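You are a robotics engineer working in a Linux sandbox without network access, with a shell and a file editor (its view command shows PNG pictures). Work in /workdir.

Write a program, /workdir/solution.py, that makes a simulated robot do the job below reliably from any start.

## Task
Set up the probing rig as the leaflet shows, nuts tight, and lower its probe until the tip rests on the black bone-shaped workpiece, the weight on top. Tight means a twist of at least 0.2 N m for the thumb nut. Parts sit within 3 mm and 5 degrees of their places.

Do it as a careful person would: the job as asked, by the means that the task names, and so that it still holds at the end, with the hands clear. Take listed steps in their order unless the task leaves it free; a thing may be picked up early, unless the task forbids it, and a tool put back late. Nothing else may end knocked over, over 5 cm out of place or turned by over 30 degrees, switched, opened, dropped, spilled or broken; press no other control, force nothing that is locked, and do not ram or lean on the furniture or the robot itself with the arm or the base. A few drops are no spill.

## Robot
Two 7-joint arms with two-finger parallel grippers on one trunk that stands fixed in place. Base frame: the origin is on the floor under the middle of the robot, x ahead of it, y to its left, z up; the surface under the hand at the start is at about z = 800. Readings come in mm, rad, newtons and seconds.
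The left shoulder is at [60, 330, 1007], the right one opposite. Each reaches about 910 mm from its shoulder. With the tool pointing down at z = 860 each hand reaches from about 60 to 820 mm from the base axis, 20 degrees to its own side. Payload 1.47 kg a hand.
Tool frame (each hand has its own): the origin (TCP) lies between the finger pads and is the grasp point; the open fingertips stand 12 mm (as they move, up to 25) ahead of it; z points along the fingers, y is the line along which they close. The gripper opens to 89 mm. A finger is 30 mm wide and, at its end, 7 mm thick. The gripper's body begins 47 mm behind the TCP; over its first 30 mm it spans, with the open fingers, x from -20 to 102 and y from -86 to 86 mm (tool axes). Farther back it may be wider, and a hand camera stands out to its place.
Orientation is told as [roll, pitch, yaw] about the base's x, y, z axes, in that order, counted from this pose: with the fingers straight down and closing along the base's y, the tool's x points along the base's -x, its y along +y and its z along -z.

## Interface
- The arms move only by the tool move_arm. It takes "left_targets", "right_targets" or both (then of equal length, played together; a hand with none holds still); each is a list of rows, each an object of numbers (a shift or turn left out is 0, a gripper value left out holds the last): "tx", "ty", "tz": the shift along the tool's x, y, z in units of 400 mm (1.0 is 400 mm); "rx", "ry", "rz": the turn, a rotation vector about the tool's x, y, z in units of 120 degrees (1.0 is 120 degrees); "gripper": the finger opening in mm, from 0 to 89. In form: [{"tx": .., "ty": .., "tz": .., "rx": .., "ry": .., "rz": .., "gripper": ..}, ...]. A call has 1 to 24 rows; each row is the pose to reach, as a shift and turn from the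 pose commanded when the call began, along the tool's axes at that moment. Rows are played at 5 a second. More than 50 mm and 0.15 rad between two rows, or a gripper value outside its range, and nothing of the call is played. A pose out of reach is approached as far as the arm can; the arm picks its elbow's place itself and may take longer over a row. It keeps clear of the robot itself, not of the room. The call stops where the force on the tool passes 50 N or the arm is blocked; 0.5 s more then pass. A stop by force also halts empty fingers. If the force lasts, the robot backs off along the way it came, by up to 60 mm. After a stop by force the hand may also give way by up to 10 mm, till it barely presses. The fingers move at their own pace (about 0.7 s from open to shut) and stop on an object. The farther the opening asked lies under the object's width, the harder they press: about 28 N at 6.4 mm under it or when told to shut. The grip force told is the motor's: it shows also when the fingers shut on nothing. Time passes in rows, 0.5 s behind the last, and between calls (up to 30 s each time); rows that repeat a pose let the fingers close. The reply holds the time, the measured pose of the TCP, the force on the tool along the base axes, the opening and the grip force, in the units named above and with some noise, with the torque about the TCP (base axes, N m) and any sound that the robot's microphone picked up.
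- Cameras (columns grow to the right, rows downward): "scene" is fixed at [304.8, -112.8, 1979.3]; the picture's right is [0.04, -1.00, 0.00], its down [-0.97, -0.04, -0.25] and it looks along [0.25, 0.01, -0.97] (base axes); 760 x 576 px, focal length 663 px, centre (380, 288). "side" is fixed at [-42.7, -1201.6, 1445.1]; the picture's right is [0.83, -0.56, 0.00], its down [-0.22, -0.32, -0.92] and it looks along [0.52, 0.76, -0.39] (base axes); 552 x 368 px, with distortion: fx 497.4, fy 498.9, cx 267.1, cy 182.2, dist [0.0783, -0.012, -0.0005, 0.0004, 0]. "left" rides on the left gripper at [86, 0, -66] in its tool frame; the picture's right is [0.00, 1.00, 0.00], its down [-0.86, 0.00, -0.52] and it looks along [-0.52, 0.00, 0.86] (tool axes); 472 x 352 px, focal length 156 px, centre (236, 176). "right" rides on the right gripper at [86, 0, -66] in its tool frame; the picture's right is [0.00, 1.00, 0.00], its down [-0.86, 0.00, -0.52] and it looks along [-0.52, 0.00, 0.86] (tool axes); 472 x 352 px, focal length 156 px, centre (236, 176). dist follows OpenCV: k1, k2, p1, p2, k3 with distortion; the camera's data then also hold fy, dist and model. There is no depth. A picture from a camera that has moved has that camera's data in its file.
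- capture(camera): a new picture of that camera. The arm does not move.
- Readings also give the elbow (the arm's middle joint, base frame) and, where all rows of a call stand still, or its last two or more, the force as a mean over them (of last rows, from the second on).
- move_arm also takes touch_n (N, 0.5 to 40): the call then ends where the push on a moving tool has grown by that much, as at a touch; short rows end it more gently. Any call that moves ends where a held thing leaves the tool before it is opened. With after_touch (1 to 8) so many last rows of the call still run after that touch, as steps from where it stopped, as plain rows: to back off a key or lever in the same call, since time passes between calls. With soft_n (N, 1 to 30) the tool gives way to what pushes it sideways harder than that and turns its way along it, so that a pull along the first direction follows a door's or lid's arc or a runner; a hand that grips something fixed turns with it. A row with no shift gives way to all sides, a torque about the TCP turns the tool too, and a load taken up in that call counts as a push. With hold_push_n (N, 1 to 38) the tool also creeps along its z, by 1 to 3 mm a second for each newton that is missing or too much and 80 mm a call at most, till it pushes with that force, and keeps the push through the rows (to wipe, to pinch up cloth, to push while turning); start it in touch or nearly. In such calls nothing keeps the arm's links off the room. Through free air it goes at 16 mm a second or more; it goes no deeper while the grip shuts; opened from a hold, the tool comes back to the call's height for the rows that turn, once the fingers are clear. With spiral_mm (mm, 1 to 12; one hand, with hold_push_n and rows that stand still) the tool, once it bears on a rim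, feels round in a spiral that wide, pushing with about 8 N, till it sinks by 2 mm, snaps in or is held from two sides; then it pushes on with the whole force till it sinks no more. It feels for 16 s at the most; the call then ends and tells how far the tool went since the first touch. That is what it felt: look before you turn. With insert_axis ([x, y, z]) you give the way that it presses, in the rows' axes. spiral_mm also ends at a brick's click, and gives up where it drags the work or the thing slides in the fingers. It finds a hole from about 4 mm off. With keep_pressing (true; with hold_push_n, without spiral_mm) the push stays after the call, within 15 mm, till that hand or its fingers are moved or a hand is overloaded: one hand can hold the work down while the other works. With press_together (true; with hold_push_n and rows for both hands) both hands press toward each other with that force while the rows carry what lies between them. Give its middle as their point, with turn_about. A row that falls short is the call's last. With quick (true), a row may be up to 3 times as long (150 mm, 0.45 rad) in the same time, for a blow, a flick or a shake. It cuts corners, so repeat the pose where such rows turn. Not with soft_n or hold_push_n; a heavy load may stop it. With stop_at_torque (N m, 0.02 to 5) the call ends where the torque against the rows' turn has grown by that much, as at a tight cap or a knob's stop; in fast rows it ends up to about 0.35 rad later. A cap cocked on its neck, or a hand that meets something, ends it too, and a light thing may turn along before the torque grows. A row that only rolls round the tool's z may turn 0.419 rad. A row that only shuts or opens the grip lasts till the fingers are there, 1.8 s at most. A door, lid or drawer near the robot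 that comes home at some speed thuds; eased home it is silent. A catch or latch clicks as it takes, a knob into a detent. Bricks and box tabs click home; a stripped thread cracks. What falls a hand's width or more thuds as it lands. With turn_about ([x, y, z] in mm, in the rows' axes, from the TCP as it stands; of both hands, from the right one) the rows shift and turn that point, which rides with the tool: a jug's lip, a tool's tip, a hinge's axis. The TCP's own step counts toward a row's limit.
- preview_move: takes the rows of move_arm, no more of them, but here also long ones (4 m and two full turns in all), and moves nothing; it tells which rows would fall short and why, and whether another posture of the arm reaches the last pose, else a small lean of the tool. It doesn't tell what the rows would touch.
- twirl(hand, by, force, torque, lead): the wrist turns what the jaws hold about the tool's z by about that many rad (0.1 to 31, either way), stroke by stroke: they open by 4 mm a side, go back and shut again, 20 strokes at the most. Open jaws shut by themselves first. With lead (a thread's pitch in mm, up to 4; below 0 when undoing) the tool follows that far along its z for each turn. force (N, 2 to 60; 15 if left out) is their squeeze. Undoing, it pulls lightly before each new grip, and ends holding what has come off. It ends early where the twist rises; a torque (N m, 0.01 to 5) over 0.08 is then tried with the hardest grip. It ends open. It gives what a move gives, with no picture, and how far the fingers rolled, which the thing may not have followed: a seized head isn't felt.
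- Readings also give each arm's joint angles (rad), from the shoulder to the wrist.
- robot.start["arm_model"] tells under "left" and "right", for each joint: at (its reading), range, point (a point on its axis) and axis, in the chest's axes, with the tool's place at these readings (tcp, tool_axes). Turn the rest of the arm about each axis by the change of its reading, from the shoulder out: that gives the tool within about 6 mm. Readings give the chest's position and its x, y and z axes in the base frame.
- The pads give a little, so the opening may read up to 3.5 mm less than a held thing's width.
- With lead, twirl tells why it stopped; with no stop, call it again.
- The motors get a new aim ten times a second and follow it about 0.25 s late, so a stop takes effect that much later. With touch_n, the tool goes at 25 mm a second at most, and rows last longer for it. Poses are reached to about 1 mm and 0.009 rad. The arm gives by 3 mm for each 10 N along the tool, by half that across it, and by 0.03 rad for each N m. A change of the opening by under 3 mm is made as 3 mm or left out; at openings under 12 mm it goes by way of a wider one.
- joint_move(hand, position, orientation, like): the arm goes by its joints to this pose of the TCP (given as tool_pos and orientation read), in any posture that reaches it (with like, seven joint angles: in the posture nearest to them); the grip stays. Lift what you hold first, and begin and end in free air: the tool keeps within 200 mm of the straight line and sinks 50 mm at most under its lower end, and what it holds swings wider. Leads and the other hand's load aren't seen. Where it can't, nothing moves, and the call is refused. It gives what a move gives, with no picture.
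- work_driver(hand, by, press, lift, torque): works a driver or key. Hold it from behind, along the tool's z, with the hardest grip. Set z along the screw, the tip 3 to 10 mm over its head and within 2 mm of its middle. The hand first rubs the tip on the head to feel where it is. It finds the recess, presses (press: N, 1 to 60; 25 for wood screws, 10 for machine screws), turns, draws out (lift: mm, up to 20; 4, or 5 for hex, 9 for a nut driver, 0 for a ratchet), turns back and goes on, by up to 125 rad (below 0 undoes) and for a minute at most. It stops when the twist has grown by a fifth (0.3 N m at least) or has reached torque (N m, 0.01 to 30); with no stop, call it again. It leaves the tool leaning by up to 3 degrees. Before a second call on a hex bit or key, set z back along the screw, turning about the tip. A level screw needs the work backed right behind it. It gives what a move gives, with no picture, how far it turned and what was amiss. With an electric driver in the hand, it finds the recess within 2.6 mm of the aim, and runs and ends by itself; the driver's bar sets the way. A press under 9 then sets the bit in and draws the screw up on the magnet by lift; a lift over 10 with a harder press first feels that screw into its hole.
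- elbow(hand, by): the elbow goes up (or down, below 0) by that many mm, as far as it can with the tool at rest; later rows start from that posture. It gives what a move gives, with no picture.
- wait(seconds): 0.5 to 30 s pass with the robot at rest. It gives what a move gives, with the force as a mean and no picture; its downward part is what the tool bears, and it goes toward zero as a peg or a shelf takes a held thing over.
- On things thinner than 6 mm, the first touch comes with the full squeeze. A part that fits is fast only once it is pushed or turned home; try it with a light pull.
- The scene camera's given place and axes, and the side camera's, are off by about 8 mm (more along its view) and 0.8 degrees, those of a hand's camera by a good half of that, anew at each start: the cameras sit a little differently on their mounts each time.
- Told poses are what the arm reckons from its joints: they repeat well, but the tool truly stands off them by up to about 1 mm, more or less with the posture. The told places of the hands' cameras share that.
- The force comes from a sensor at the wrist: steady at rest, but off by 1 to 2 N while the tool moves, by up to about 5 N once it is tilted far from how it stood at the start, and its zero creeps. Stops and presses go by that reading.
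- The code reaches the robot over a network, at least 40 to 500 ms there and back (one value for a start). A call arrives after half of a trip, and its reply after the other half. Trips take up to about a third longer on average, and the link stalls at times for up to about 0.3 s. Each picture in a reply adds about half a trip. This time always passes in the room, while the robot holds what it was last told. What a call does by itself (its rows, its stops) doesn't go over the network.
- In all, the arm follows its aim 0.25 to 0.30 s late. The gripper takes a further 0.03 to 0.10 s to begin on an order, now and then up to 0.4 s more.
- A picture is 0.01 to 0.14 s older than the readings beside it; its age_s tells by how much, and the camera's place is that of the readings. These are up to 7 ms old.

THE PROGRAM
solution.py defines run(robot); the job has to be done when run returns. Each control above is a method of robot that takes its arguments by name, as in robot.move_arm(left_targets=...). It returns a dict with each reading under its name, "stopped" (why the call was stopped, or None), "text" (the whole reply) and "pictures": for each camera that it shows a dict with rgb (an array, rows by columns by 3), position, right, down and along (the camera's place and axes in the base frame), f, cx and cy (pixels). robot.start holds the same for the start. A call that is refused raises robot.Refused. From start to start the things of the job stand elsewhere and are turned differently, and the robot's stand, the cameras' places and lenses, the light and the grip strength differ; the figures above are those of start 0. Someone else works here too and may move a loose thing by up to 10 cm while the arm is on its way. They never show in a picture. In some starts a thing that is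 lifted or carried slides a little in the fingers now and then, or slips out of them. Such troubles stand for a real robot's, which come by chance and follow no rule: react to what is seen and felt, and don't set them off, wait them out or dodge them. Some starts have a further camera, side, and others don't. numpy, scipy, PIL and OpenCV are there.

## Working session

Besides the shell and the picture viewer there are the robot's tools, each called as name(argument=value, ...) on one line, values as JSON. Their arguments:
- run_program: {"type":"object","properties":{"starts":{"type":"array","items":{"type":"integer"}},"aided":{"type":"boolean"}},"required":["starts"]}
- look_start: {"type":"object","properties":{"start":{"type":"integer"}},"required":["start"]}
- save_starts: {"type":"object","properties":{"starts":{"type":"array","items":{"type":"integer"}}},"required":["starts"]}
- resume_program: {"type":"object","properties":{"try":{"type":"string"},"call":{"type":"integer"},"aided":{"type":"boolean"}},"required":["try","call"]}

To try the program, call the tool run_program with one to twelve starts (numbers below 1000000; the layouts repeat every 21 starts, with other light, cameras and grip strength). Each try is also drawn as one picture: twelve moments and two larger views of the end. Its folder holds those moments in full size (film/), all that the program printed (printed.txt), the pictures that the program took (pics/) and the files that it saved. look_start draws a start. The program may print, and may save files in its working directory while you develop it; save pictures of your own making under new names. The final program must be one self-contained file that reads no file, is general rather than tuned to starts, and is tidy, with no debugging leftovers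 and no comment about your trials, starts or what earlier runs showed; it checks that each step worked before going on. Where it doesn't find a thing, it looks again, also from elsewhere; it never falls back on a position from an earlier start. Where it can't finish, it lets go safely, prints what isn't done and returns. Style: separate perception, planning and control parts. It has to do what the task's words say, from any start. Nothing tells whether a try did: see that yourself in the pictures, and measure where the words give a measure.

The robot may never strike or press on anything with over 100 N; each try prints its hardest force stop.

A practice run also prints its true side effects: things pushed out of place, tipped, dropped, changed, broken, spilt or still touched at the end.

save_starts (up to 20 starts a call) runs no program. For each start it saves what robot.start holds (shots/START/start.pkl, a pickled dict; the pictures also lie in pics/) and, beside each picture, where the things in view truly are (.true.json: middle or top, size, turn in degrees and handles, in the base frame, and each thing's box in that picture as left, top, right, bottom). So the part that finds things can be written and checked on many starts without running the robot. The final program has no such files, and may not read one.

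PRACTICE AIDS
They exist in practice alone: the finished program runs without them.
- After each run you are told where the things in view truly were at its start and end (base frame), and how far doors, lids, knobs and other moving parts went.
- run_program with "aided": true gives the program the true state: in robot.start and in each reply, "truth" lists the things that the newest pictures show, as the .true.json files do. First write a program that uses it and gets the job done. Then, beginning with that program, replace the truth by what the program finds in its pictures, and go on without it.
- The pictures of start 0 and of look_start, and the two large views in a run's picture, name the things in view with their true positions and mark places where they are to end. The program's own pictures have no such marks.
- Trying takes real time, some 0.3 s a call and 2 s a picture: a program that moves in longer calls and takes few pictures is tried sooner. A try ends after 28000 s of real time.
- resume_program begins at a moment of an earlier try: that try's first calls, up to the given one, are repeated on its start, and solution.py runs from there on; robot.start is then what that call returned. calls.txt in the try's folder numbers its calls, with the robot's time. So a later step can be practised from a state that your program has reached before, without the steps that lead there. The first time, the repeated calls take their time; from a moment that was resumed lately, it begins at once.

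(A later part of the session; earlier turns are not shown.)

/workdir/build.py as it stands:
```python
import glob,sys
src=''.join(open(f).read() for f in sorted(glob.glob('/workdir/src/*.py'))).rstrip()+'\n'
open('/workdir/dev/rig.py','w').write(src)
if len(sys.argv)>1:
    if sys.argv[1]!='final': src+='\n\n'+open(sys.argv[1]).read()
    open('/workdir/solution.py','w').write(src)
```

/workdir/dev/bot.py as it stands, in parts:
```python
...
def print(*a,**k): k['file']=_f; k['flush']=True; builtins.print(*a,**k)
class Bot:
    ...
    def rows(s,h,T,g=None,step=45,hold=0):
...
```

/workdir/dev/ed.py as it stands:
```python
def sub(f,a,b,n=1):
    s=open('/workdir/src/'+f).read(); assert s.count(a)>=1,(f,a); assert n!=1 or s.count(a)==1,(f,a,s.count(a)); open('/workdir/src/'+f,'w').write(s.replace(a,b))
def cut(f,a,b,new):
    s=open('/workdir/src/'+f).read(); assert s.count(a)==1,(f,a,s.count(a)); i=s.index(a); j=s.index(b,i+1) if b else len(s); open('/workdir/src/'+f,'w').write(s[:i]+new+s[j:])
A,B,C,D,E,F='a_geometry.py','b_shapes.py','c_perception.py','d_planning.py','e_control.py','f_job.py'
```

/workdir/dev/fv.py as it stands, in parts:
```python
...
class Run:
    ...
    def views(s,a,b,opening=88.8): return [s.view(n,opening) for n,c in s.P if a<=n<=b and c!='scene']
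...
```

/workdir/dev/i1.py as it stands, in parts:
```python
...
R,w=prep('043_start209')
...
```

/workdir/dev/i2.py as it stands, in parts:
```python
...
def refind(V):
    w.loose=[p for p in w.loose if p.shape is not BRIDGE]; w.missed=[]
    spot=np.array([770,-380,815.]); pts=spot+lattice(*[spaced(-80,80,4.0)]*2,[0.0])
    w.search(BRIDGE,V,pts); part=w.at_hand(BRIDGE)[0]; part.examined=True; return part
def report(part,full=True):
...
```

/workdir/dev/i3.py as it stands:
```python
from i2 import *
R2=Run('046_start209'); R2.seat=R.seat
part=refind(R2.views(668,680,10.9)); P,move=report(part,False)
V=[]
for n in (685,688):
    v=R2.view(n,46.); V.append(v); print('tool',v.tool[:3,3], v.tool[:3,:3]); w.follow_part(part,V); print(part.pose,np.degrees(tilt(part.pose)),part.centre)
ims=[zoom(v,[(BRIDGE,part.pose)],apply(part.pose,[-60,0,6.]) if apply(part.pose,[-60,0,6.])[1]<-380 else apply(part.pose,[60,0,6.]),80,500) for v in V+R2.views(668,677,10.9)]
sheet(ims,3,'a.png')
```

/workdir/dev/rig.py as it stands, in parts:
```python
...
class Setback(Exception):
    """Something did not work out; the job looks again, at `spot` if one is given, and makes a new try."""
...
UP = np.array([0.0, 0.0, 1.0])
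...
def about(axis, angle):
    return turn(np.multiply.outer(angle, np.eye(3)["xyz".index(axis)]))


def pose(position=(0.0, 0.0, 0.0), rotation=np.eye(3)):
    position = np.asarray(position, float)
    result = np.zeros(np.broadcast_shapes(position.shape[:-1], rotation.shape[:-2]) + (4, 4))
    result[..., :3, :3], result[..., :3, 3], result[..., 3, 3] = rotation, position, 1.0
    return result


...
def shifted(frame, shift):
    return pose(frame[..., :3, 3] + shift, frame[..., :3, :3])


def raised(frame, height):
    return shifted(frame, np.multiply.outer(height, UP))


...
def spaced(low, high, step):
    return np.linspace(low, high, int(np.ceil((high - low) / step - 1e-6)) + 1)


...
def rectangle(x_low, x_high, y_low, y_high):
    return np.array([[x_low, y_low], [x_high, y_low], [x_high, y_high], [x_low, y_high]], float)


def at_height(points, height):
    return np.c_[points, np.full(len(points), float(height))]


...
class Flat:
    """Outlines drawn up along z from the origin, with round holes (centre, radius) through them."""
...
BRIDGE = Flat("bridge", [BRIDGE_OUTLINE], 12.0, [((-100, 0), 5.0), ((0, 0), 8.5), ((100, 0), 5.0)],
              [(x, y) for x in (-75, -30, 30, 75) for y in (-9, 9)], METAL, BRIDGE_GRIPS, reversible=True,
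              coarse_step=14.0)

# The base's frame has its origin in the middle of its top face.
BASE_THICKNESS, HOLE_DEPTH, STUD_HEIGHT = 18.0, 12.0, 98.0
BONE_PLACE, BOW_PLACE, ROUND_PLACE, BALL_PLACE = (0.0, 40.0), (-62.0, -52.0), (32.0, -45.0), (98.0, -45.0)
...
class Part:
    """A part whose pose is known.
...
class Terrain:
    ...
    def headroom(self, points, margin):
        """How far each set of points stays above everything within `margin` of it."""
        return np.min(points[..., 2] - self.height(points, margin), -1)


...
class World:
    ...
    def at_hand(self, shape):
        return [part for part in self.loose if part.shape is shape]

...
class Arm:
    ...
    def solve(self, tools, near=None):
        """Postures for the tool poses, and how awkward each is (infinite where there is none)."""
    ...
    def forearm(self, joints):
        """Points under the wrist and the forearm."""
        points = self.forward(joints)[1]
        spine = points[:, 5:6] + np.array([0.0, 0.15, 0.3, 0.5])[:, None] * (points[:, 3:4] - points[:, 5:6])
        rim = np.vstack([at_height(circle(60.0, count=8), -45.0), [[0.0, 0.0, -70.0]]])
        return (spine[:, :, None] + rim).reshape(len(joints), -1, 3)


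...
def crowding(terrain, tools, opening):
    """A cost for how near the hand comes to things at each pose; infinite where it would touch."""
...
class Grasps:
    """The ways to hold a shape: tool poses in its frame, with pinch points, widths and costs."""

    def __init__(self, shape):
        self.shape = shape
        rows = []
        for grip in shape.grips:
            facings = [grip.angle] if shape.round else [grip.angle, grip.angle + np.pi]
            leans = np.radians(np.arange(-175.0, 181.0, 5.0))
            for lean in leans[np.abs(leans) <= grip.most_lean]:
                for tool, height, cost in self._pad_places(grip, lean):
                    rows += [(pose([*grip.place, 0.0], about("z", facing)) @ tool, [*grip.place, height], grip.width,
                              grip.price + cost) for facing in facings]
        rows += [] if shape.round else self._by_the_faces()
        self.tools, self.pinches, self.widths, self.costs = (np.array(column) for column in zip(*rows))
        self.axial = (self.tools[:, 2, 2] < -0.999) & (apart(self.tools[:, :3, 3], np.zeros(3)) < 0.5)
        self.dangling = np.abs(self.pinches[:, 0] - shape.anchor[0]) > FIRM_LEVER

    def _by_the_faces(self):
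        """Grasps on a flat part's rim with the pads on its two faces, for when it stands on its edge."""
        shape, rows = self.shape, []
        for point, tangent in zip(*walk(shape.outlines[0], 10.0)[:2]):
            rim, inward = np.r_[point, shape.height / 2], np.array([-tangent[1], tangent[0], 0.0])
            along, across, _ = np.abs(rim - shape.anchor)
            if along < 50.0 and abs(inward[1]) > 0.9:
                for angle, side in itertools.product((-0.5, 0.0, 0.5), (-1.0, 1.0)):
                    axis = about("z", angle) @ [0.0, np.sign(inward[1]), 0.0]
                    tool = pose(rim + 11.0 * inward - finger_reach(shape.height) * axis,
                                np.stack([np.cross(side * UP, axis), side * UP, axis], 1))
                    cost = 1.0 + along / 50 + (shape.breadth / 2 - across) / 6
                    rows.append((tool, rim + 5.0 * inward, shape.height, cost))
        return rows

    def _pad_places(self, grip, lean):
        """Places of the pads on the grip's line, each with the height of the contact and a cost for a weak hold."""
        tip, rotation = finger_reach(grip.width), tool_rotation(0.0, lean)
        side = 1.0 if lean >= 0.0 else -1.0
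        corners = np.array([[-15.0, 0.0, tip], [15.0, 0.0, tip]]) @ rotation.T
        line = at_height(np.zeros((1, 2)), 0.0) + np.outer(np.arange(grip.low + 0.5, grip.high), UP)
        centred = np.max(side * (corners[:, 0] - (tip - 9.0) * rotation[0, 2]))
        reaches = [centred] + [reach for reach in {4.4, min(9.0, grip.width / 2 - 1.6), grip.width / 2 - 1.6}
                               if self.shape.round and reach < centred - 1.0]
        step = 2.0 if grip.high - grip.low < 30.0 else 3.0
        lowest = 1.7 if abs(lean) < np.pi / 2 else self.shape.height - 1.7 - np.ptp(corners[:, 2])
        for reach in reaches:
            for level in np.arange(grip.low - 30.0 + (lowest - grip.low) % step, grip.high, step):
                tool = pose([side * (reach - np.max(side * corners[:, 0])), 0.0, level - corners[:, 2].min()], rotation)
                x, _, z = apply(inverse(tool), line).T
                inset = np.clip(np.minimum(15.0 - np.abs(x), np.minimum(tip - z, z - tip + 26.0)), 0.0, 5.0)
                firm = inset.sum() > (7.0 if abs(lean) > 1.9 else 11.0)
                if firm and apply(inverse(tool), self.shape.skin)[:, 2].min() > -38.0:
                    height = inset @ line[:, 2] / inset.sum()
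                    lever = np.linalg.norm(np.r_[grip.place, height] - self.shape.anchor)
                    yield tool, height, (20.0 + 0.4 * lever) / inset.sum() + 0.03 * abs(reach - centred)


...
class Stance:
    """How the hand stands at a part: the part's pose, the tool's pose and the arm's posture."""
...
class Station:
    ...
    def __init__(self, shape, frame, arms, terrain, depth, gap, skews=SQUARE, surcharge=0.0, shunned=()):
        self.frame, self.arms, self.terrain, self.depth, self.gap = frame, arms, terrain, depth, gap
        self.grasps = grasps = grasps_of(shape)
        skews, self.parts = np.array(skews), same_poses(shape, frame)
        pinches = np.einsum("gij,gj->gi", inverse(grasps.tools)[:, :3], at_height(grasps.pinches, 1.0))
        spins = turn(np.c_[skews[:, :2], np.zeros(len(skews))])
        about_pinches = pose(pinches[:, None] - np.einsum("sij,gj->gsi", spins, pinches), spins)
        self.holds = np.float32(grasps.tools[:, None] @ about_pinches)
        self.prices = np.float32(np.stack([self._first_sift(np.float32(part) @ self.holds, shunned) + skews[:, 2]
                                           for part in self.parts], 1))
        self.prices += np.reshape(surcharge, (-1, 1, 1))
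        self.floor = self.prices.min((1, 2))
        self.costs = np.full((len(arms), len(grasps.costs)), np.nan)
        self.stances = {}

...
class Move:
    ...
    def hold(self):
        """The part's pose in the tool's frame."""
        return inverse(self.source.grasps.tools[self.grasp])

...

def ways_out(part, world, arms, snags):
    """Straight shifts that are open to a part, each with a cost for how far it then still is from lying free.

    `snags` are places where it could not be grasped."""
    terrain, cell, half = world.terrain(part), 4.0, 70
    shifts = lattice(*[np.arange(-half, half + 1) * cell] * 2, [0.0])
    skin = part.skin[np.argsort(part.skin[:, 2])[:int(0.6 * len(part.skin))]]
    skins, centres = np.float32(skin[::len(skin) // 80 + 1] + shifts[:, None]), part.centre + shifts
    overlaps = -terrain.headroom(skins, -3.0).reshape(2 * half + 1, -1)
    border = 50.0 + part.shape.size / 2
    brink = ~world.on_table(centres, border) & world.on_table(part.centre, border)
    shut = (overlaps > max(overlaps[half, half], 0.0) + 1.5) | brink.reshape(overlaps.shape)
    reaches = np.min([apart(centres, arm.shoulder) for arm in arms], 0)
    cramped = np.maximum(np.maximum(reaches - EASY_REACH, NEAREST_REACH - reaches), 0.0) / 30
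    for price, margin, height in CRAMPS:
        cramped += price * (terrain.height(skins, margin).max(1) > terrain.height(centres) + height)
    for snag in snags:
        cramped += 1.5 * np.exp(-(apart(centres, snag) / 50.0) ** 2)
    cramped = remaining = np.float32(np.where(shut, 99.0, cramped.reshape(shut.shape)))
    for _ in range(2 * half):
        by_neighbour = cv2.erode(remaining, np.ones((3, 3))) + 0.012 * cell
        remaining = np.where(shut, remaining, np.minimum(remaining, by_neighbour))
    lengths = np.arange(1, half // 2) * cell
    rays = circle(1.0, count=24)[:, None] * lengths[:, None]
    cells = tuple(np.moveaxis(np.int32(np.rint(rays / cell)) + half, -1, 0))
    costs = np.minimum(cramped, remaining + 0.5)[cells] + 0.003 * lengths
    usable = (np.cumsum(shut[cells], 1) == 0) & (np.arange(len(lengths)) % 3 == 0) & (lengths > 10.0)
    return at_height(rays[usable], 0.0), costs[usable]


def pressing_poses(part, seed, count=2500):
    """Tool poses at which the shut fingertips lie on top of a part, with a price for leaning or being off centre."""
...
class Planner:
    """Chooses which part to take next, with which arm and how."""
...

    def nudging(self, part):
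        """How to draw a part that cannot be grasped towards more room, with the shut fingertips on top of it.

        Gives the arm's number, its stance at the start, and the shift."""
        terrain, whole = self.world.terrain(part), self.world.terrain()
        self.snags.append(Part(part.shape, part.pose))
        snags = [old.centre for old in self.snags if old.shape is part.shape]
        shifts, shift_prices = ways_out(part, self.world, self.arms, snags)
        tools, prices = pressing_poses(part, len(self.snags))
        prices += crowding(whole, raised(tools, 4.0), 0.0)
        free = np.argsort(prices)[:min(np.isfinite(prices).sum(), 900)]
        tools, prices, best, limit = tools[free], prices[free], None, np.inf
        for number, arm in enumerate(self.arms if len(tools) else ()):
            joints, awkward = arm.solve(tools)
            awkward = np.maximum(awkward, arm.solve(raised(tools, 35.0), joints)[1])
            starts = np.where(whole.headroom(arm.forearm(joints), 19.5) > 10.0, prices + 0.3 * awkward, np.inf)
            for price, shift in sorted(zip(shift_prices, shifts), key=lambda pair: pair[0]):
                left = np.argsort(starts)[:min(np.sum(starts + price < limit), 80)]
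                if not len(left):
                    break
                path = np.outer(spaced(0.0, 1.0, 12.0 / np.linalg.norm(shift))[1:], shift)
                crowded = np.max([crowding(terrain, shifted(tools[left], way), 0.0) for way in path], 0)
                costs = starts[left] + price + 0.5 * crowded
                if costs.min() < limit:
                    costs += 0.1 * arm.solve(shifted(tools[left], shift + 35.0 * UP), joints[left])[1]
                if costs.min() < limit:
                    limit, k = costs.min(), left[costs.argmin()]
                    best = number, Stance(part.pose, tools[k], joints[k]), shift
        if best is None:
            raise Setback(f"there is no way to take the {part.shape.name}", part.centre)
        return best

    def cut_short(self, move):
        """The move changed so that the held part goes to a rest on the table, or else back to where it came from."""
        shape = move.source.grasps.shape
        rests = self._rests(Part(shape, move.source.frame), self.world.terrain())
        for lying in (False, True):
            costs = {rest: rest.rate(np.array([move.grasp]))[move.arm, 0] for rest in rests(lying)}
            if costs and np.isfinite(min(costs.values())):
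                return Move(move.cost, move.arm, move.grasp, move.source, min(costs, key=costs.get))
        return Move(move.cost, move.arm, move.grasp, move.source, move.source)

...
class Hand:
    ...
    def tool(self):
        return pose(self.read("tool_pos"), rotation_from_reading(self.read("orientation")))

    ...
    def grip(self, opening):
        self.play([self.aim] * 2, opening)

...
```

View /workdir/pics/a.png

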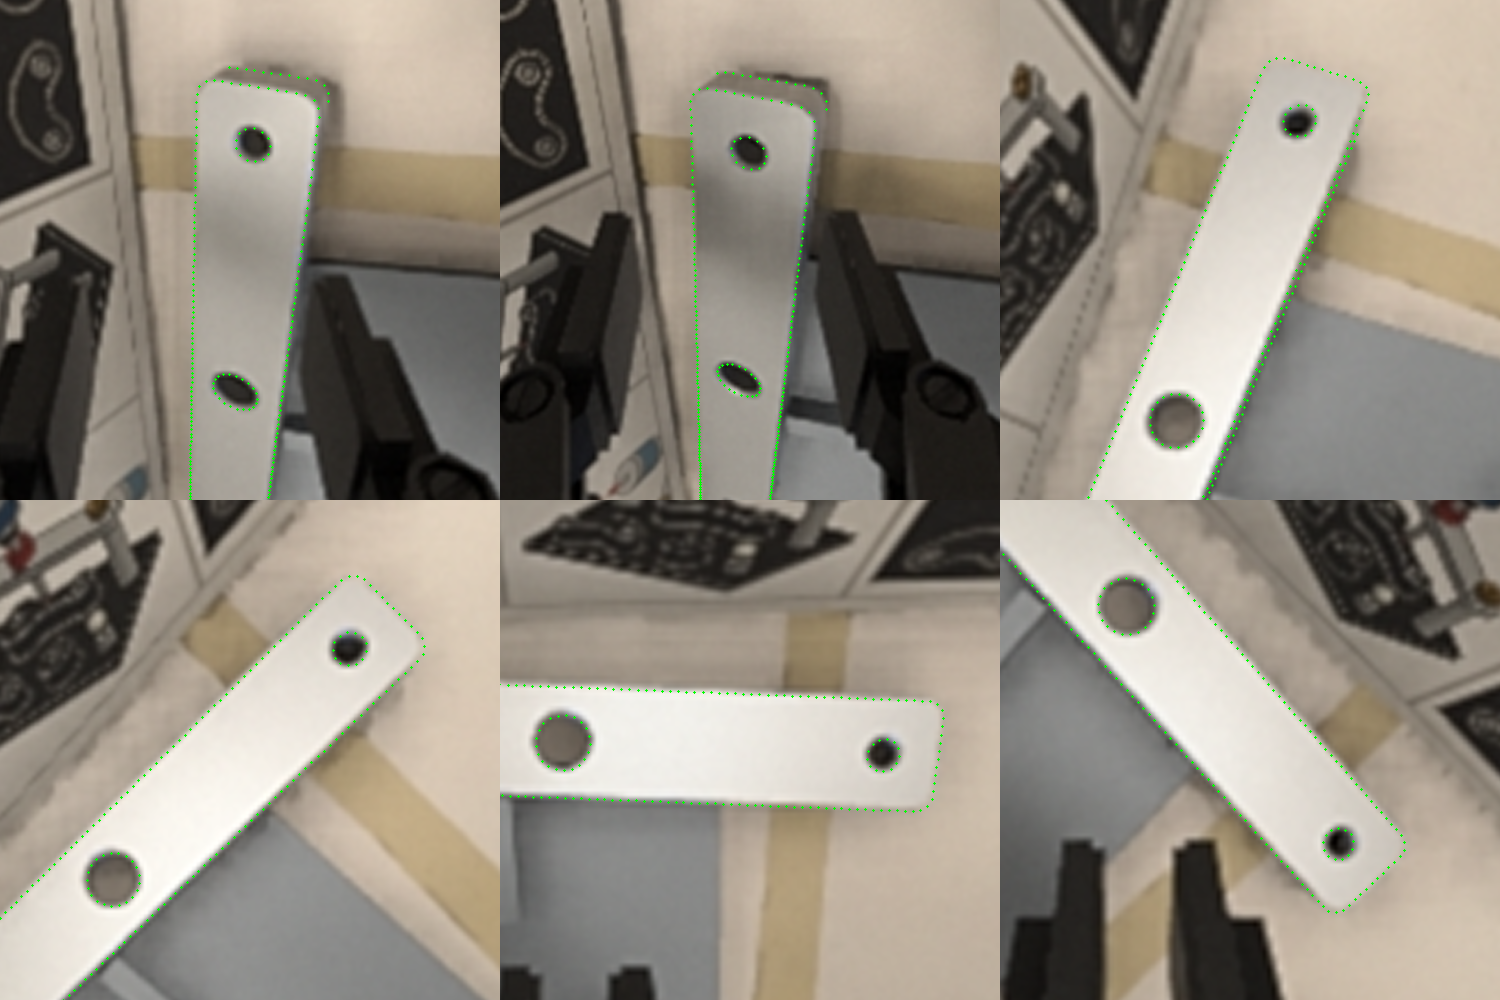

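```bash
cd /workdir && PYTHONPATH=dev python3 - <<'X'
from ed import *
sub(D,'''    """The ways to hold a shape: tool poses in its frame, with pinch points, widths and costs."""
''','''    """The ways to hold a shape: tool poses in its frame, with pinch points, widths and costs.

    A grasp's `bite` is how deep the pads meet the part, which limits how far they may stand askew of its sides."""
''')
sub(D,'''                for tool, height, cost in self._pad_places(grip, lean):
                    rows += [(pose([*grip.place, 0.0], about("z", facing)) @ tool, [*grip.place, height], grip.width,
                              grip.price + cost) for facing in facings]
        rows += [] if shape.round else self._by_the_faces()
        self.tools, self.pinches, self.widths, self.costs = (np.array(column) for column in zip(*rows))
''','''                for tool, height, bite, cost in self._pad_places(grip, lean):
                    rows += [(pose([*grip.place, 0.0], about("z", facing)) @ tool, [*grip.place, height], grip.width,
                              bite, grip.price + cost) for facing in facings]
        rows += [] if shape.round else self._by_the_faces()
        self.tools, self.pinches, self.widths, bites, self.costs = (np.array(column) for column in zip(*rows))
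        self.most_skews = 0.8 * np.arctan2(bites, self.widths)
''')
sub(D,'''                    rows.append((tool, rim + 5.0 * inward, shape.height, cost))''','''                    rows.append((tool, rim + 5.0 * inward, shape.height, 11.0, cost))''')
sub(D,'''each with the height of the contact and a cost for a weak hold."""''','''with the height of the contact, the bite and a cost for a weak hold."""''')
sub(D,'''                    yield tool, height, (20.0 + 0.4 * lever) / inset.sum() + 0.03 * abs(reach - centred)''',
'''                    bite = np.sum(inset > 0.0) / max(abs(np.cos(lean)), 0.01)
                    yield tool, height, bite, (20.0 + 0.4 * lever) / inset.sum() + 0.03 * abs(reach - centred)''')
sub(D,'''        self.prices += np.reshape(surcharge, (-1, 1, 1))
''','''        self.prices += np.reshape(surcharge, (-1, 1, 1)) + 8.0 * (abs(skews[:, 0]) > grasps.most_skews[:, None, None])
''')
X
python3 build.py && cd dev && python3 i3.py | tail -22 | head -8; python3 i2.py | grep -v "^-\?[0-9]*.0 "| tail -32; awk 'length>120' rig.py
```

```text
 [  -0.02    0.14    0.99  805.13]
 [   0.      0.      0.      1.  ]] [ 111.2  -386.38   11.07] 7.967833874273865
t 3.7676382064819336 direct False
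8.892428087023044 1 [-100.      0.      7.59] 4.736707292439429 
 [[  -0.11   -0.99    0.07  763.  ]
 [  -0.99    0.11    0.06 -472.3 ]
 [  -0.07   -0.06   -1.    832.13]
 [   0.      0.      0.      1.  ]] [-0.22  1.04  0.    0.86  0.08  1.19  1.43]
bone [729. 379. 819.] t0 0.64; bowe [738. 224. 819.] t0 0.67; roun [656. 400. 819.] t0 0.69; datu [548. 279. 828.] t0 0.49; dowe [541. 185. 821.] t0 0.68; dowe [564. 323. 827.] t0 0.58; dowe [681. 307. 827.] t0 0.57; dowe [632. 188. 827.] t0 0.56; dowe [614. 476. 806.] t90 0.47; prob [ 660. -217.  921.] t0 0.64; brid [ 770. -371.  815.] t34 0.64; weig [ 546. -379.  812.] t12 0.65; guid [ 648. -276.  819.] t0 0.63; thum [ 719. -158.  814.] t0 0.62; thum [ 569. -213.  814.] t0 0.53; colu [ 612. -413.  842.] t0 0.63; colu [ 699. -307.  842.] t0 0.63;
bench [660.76  14.1  800.  ] 0.21177770286226333
[[   0.09   -0.99    0.13  772.4 ]
 [   1.      0.1    -0.   -371.83]
 [  -0.01    0.13    0.99  804.77]
 [   0.      0.      0.      1.  ]] [ 110.99 -386.34   10.72] 7.464509805217905
t 3.897995948791504 direct False
8.4263553751523 1 [-100.      0.      6.99] 4.5578631158625615 
 [[  -0.09   -0.99    0.07  762.64]
 [  -1.      0.09   -0.02 -471.06]
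 [   0.01   -0.07   -1.    829.94]
 [   0.      0.      0.      1.  ]] [-0.2   1.   -0.    0.93 -0.    1.14  1.47]
[array([370.98, -46.98, 800.  ]), array([ 372.65, -496.97,  800.  ]), array([ 371.43, -166.97,  800.  ])]
[[  0.71  -0.71   0.   370.98]
 [  0.71   0.71   0.   -46.98]
 [  0.     0.     1.   804.  ]
 [  0.     0.     0.     1.  ]]
[[   0.12   -0.98    0.18  777.12]
 [   0.99    0.12   -0.03 -396.11]
 [   0.01    0.19    0.98  804.04]
 [   0.      0.      0.      1.  ]] [ 115.95 -410.81    9.93] 10.76574262365939
t 5.725001096725464 direct False
no move
        """Places of the pads on the grip's line, with the height of the contact, the bite and a cost for a weak hold."""
```

```bash
cd /workdir && PYTHONPATH=dev python3 - <<'X'
from ed import *
sub(D,'''"""Places of the pads on the grip's line, with the height of the contact, the bite and a cost for a weak hold."""''','''"""Places of the pads on the grip's line, with the contact's height, the bite and a cost for a weak hold."""''')
sub(B,'''              coarse_step=14.0)

# The base's frame''','''              coarse_step=14.0)
BRIDGE_END = Flat("end of the bridge", [rectangle(-22, 22, -17, 17)], 12.0)

# The base's frame''')
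sub(D,'''def ways_out(part, world, arms, snags):
    """Straight shifts that are open to a part, each with a cost for how far it then still is from lying free.

    `snags` are places where it could not be grasped."""
    terrain, cell, half = world.terrain(part), 4.0, 70
''','''def handles(part):
    """The pieces by which a part can be drawn along: a short one as a whole, a long one by either end."""
    if part.shape is not BRIDGE:
        return [Part(part.shape, part.pose)]
    return [Part(BRIDGE_END, part.pose @ pose([side * (BRIDGE.size - BRIDGE_END.size), 0.0, 0.0])) for side in (-1, 1)]


def ways_out(part, world, terrain, arms, snags):
    """Straight shifts that are open to a part, each with a cost for how far it then still is from lying free.

    `snags` are places where it could not be grasped."""
    cell, half = 4.0, 70
''')
cut(D,'''    def nudging(self, part):''','''    def cut_short(self, move):''','''    def nudging(self, part):
        """How to draw a part that cannot be grasped towards more room, with the shut fingertips on top of it.

        Gives the arm's number, its stance at the start, and the shift."""
        self.snags += handles(part)
        _, best = min((self._drawing(part, handle) for handle in handles(part)), key=lambda way: way[0])
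        if best is None:
            raise Setback(f"there is no way to take the {part.shape.name}", part.centre)
        return best

    def _drawing(self, part, handle):
        """The cost of the best way to draw a part by a handle, and that way or None."""
        terrain, whole = self.world.terrain(part), self.world.terrain()
        snags = [old.centre for old in self.snags if old.shape is handle.shape]
        shifts, shift_prices = ways_out(handle, self.world, terrain, self.arms, snags)
        tools, prices = pressing_poses(handle, len(self.snags))
        prices += crowding(whole, raised(tools, 4.0), 0.0)
        free = np.argsort(prices)[:min(np.isfinite(prices).sum(), 900)]
        tools, prices, best, limit = tools[free], prices[free], None, np.inf
        for number, arm in enumerate(self.arms if len(tools) else ()):
            joints, awkward = arm.solve(tools)
            awkward = np.maximum(awkward, arm.solve(raised(tools, 35.0), joints)[1])
            starts = np.where(whole.headroom(arm.forearm(joints), 19.5) > 10.0, prices + 0.3 * awkward, np.inf)
            for price, shift in sorted(zip(shift_prices, shifts), key=lambda pair: pair[0]):
                left = np.argsort(starts)[:min(np.sum(starts + price < limit), 80)]
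                if not len(left):
                    break
                path = np.outer(spaced(0.0, 1.0, 12.0 / np.linalg.norm(shift))[1:], shift)
                crowded = np.max([crowding(terrain, shifted(tools[left], way), 0.0) for way in path], 0)
                costs = starts[left] + price + 0.5 * crowded
                if costs.min() < limit:
                    costs += 0.1 * arm.solve(shifted(tools[left], shift + 35.0 * UP), joints[left])[1]
                if costs.min() < limit:
                    limit, k = costs.min(), left[costs.argmin()]
                    best = number, Stance(part.pose, tools[k], joints[k]), shift
        return limit, best

''')
X
python3 build.py && cd dev && cat > i4.py <<'X'
from i2 import *
def nud(part):
    P=Planner(w,arms); t=time.time()
    for h in handles(part):
        c,b=P._drawing(part,h); print('handle',h.centre,'cost',c,b and (b[0],b[1].tool[:3,3],b[1].tool[:3,2],b[2]))
    print(time.time()-t)
part=w.at_hand(BRIDGE)[0]; report(part,False); nud(part)
part=refind(R.views(676,698,46.)); nud(part)
for c,yaw in [((775,131),90),((780,-100),92),((783,-290),90),((770,0),90)]:
    part.pose=pose([*c,800.],about('z',np.radians(yaw))); print(c); report(part,False); nud(part)
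X
python3 i4.py | tail -n +3
```

```text
[[   0.03   -0.82    0.56  766.47]
 [   1.      0.02   -0.02 -371.01]
 [   0.      0.56    0.83  809.75]
 [   0.      0.      0.      1.  ]] [ 107.67 -385.61   14.7 ] 34.38981409113445
t 7.504372596740723 direct False
no move
handle [ 767.13 -466.08  814.57] cost 0.5679517877617654 (1, array([ 749.17, -473.79,  853.65]), array([ 0.07, -0.06, -1.  ]), array([-73.41, -19.67,   0.  ]))
handle [ 772.58 -276.15  814.84] cost 2.3034615622571555 (1, array([ 760.29, -267.  ,  854.64]), array([ 0.11,  0.06, -0.99]), array([  -0., -136.,    0.]))
1.0745842456817627
handle [ 766.8  -490.6   809.19] cost 0.4635803955302479 (1, array([ 744.86, -489.87,  842.5 ]), array([ 0.1 , -0.03, -0.99]), array([-76.,   0.,   0.]))
handle [ 789.65 -301.98  810.68] cost 2.386858604442853 (1, array([ 766.79, -292.25,  843.33]), array([ 0.12, -0.  , -0.99]), array([  -0., -112.,    0.]))
1.1337339878082275
(775, 131)
[[  0.  -1.   0. 775.]
 [  1.   0.   0. 131.]
 [  0.   0.   1. 800.]
 [  0.   0.   0.   1.]] [114.67 116.48   6.  ] 0.0
t 4.238149166107178 direct False
no move
handle [775.  36. 806.] cost 8.291921451032543 (0, array([782.  ,  38.36, 840.26]), array([ 0.36,  0.  , -0.93]), array([-13.46, -50.23,   0.  ]))
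handle [775. 226. 806.] cost 0.7745593232750289 (0, array([771.72, 229.46, 837.28]), array([ 0.25, -0.19, -0.95]), array([-62.23,  62.23,   0.  ]))
1.3591587543487549
(780, -100)
[[  -0.03   -1.      0.    780.  ]
 [   1.     -0.03    0.   -100.  ]
 [   0.      0.      1.    800.  ]
 [   0.      0.      0.      1.  ]] [ 118.82 -114.54    6.  ] 1.2074182697257333e-06
t 6.184490203857422 direct False
no move
handle [ 783.32 -194.94  806.  ] cost 4.355363236218119 (1, array([ 771.17, -184.67,  838.99]), array([ 0.15,  0.16, -0.98]), array([  -0., -136.,    0.]))
handle [776.68  -5.06 806.  ] cost 7.5796228474691185 (0, array([773.41,   1.41, 840.86]), array([ 0.41, -0.18, -0.9 ]), array([ 10.35, -38.64,   0.  ]))
1.1451921463012695
(783, -290)
[[   0.   -1.    0.  783.]
 [   1.    0.    0. -290.]
 [   0.    0.    1.  800.]
 [   0.    0.    0.    1.]] [ 121.11 -304.55    6.  ] 0.0
t 6.233978986740112 direct False
no move
handle [ 783. -385.  806.] cost 2.3567335442574953 (1, array([ 777.5 , -379.05,  837.67]), array([ 0.29,  0.03, -0.96]), array([ -0., -64.,   0.]))
handle [ 783. -195.  806.] cost 4.393080748932469 (1, array([ 771.04, -184.72,  838.99]), array([ 0.15,  0.16, -0.98]), array([  -0., -136.,    0.]))
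0.9491212368011475
(770, 0)
[[  0.  -1.   0. 770.]
 [  1.   0.   0.   0.]
 [  0.   0.   1. 800.]
 [  0.   0.   0.   1.]] [109.19 -14.5    6.  ] 0.0
t 4.5154430866241455 direct False
no move
handle [770. -95. 806.] cost 7.348889402444504 (1, array([771.69, -91.31, 840.37]), array([ 0.19,  0.33, -0.92]), array([ 0., 16.,  0.]))
handle [770.  95. 806.] cost 10.564595155167561 (1, array([766.22,  68.05, 840.59]), array([ 0.25,  0.66, -0.71]), array([  7.25, -27.05,   0.  ]))
1.107466220855713
```

```bash
cd /workdir && PYTHONPATH=dev python3 - <<'X'
from ed import *
sub(D,'''    `snags` are places where it could not be grasped."""
''','''    `snags` are places where it could not be grasped. An end is swung only a little, lest it lever things aside."""
''')
sub(D,'''    return at_height(rays[usable], 0.0), costs[usable]
''','''    usable &= (part.shape is not BRIDGE_END) | (np.abs(rays @ part.pose[:2, 0][::-1].dot(np.diag([1, -1]))) < 38.0)
    return at_height(rays[usable], 0.0), costs[usable]
''')
sub(D,'''    usable &= (part.shape is not BRIDGE_END) | (np.abs(rays @ part.pose[:2, 0][::-1].dot(np.diag([1, -1]))) < 38.0)
''','''    if part.shape is BRIDGE_END:
        usable &= np.abs(rays @ np.cross(UP, part.pose[:3, 0])[:2]) < 38.0
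''')
X
python3 build.py && cd dev && python3 i4.py | grep handle | head -4; cd ..; echo '{"start":209,"run":"043_start209","loose":["probe","bridge","weight","guide bush","thumb nut"],"show":["bridge"],"mounted":11,"hand":1,"base":[657,17,-95],"until":12}' > cfg.json; python3 build.py dev/res.py
```

```text
handle [ 767.13 -466.08  814.57] cost 1.3919191052241617 (1, array([ 749.17, -473.79,  853.65]), array([ 0.07, -0.06, -1.  ]), array([-34.64, -20.  ,   0.  ]))
handle [ 772.58 -276.15  814.84] cost 2.3034615622571555 (1, array([ 760.29, -267.  ,  854.64]), array([ 0.11,  0.06, -0.99]), array([  -0., -136.,    0.]))
handle [ 766.8  -490.6   809.19] cost 1.239558573672237 (1, array([ 744.86, -489.87,  842.5 ]), array([ 0.1 , -0.03, -0.99]), array([-38.64, -10.35,   0.  ]))
handle [ 789.65 -301.98  810.68] cost 2.386858604442853 (1, array([ 766.79, -292.25,  843.33]), array([ 0.12, -0.  , -0.99]), array([  -0., -112.,    0.]))
```

resume_program(try="043_start209", call=536, aided=true)

```text
start 209: the program ran to its end; ended at 1321 s after 132 calls; force stops 0; side effects: none; picture: runs/047_start209/film.png
truly, at the start (base frame, mm): probing base middle [670.0, 26.0, 858.0], turned -87.0 degrees; locating dowel middle [541.0, 187.0, 821.0], turned 77.0 degrees; locating dowel middle [564.0, 325.0, 827.0], turned 156.0 degrees; locating dowel middle [632.0, 189.0, 827.0], turned -174.0 degrees; locating dowel middle [681.0, 308.0, 827.0], turned -156.0 degrees; locating dowel middle [617.0, 477.0, 806.0], turned -1.0 degrees; bone-shaped workpiece middle [730.0, 379.0, 819.0], turned -90.0 degrees; bowed workpiece middle [738.0, 224.0, 819.0], turned 103.0 degrees; round workpiece middle [657.0, 401.0, 819.0], turned 157.0 degrees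; datum ball middle [549.0, 281.0, 828.0], turned -65.0 degrees; bridge column middle [698.0, -308.0, 842.0], turned 142.0 degrees; bridge column middle [611.0, -414.0, 842.0], turned 127.0 degrees; probe bridge middle [769.0, -373.0, 815.0], turned 88.0 degrees; guide bush middle [647.0, -277.0, 818.0], turned -69.0 degrees; plunger probe middle [659.0, -216.0, 879.0], turned -90.0 degrees; probe weight middle [545.0, -379.0, 811.0], turned -180.0 degrees
truly, at the end (base frame, mm): probing base middle [657.0, 17.0, 858.0], turned -95.0 degrees; locating dowel middle [700.0, 54.0, 827.0], turned -51.0 degrees; locating dowel middle [693.0, -26.0, 827.0], turned 118.0 degrees; locating dowel middle [608.0, 54.0, 827.0], turned 149.0 degrees; locating dowel middle [612.0, 113.0, 827.0], turned 167.0 degrees; locating dowel middle [609.0, -11.0, 827.0], turned -175.0 degrees; bone-shaped workpiece middle [697.0, 18.0, 831.0], turned -95.0 degrees; bowed workpiece middle [618.0, 82.0, 831.0], turned -95.0 degrees; round workpiece middle [610.0, -10.0, 831.0], turned 91.0 degrees; datum ball middle [604.0, -76.0, 835.0], turned -101.0 degrees; bridge column middle [689.0, -86.0, 854.0], turned -158.0 degrees; bridge column middle [705.0, 114.0, 854.0], turned 172.0 degrees; probe bridge middle [697.0, 14.0, 896.0], turned 85.0 degrees; guide bush middle [647.0, -277.0, 819.0], turned -69.0 degrees; plunger probe middle [659.0, -216.0, 879.0], turned -90.0 degrees; probe weight middle [544.0, -379.0, 811.0], turned -180.0 degrees
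t1104 nudge right  loose [] | tool [ 751.2 -470.6  863.7] w 0.0 [([774.0, -373.0, 810.0], 10)]
Trying again: the fingers did not meet the bridge
t1133 recover right  loose [('bridge', array([ 774., -374.,  811.]), 15)] | tool [ 748.1 -421.8  946.1] w 10.9 [([774.0, -373.0, 810.0], 10)]
t1192 recover right  loose [('bridge', array([ 776., -379.,  811.]), 5)] | tool [ 741.1 -407.9  931.1] w 10.9 [([775.0, -379.0, 811.0], 8)]
t1192 nudge right  loose [('bridge', array([ 776., -379.,  811.]), 5)] | tool [ 741.1 -407.9  931.1] w 10.9 [([775.0, -379.0, 811.0], 8)]
t1226 pick right  loose [] | tool [ 750.8 -436.7 1015.2] w 36.0 [([764.0, -377.0, 993.0], 14)]
t1260 put_down right  loose [('bridge', array([371., -47., 813.]), 0)] | tool [327.2 -90.1 869.6] w 45.6 [([372.0, -47.0, 806.0], 0)]
t1280 pick right  loose [] | tool [369.4 -49.9 847.4] w 33.9 [([372.0, -48.0, 826.0], 0)]
t1316 mount right  loose [] | tool [696.4  10.6 969.9] w 45.6 [([697.0, 14.0, 896.0], 0)]
['placing a thumb nut', 'placing a thumb nut', 'placing a guide bush', 'placing a probe', 'placing a weight']
```

```bash
cd /workdir && echo '{}' > cfg.json && python3 build.py final && wc -l solution.py && awk 'length>120' solution.py | wc -l && grep -n "open(\|pickle\|json\|np.load\|imread\|truth" solution.py | head; cp solution.py dev/solution_048.py; ls src; wc -l src/*
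```

```text
3006 solution.py
0
323:        return points, tangents, lengths * self._open(points, eye), places, areas * self._open(places, eye), tones
325:    def _open(self, points, eye):
a_geometry.py
b_shapes.py
c_perception.py
d_planning.py
e_control.py
f_job.py
   197 src/a_geometry.py
   389 src/b_shapes.py
   850 src/c_perception.py
   731 src/d_planning.py
   326 src/e_control.py
   513 src/f_job.py
  3006 total
```

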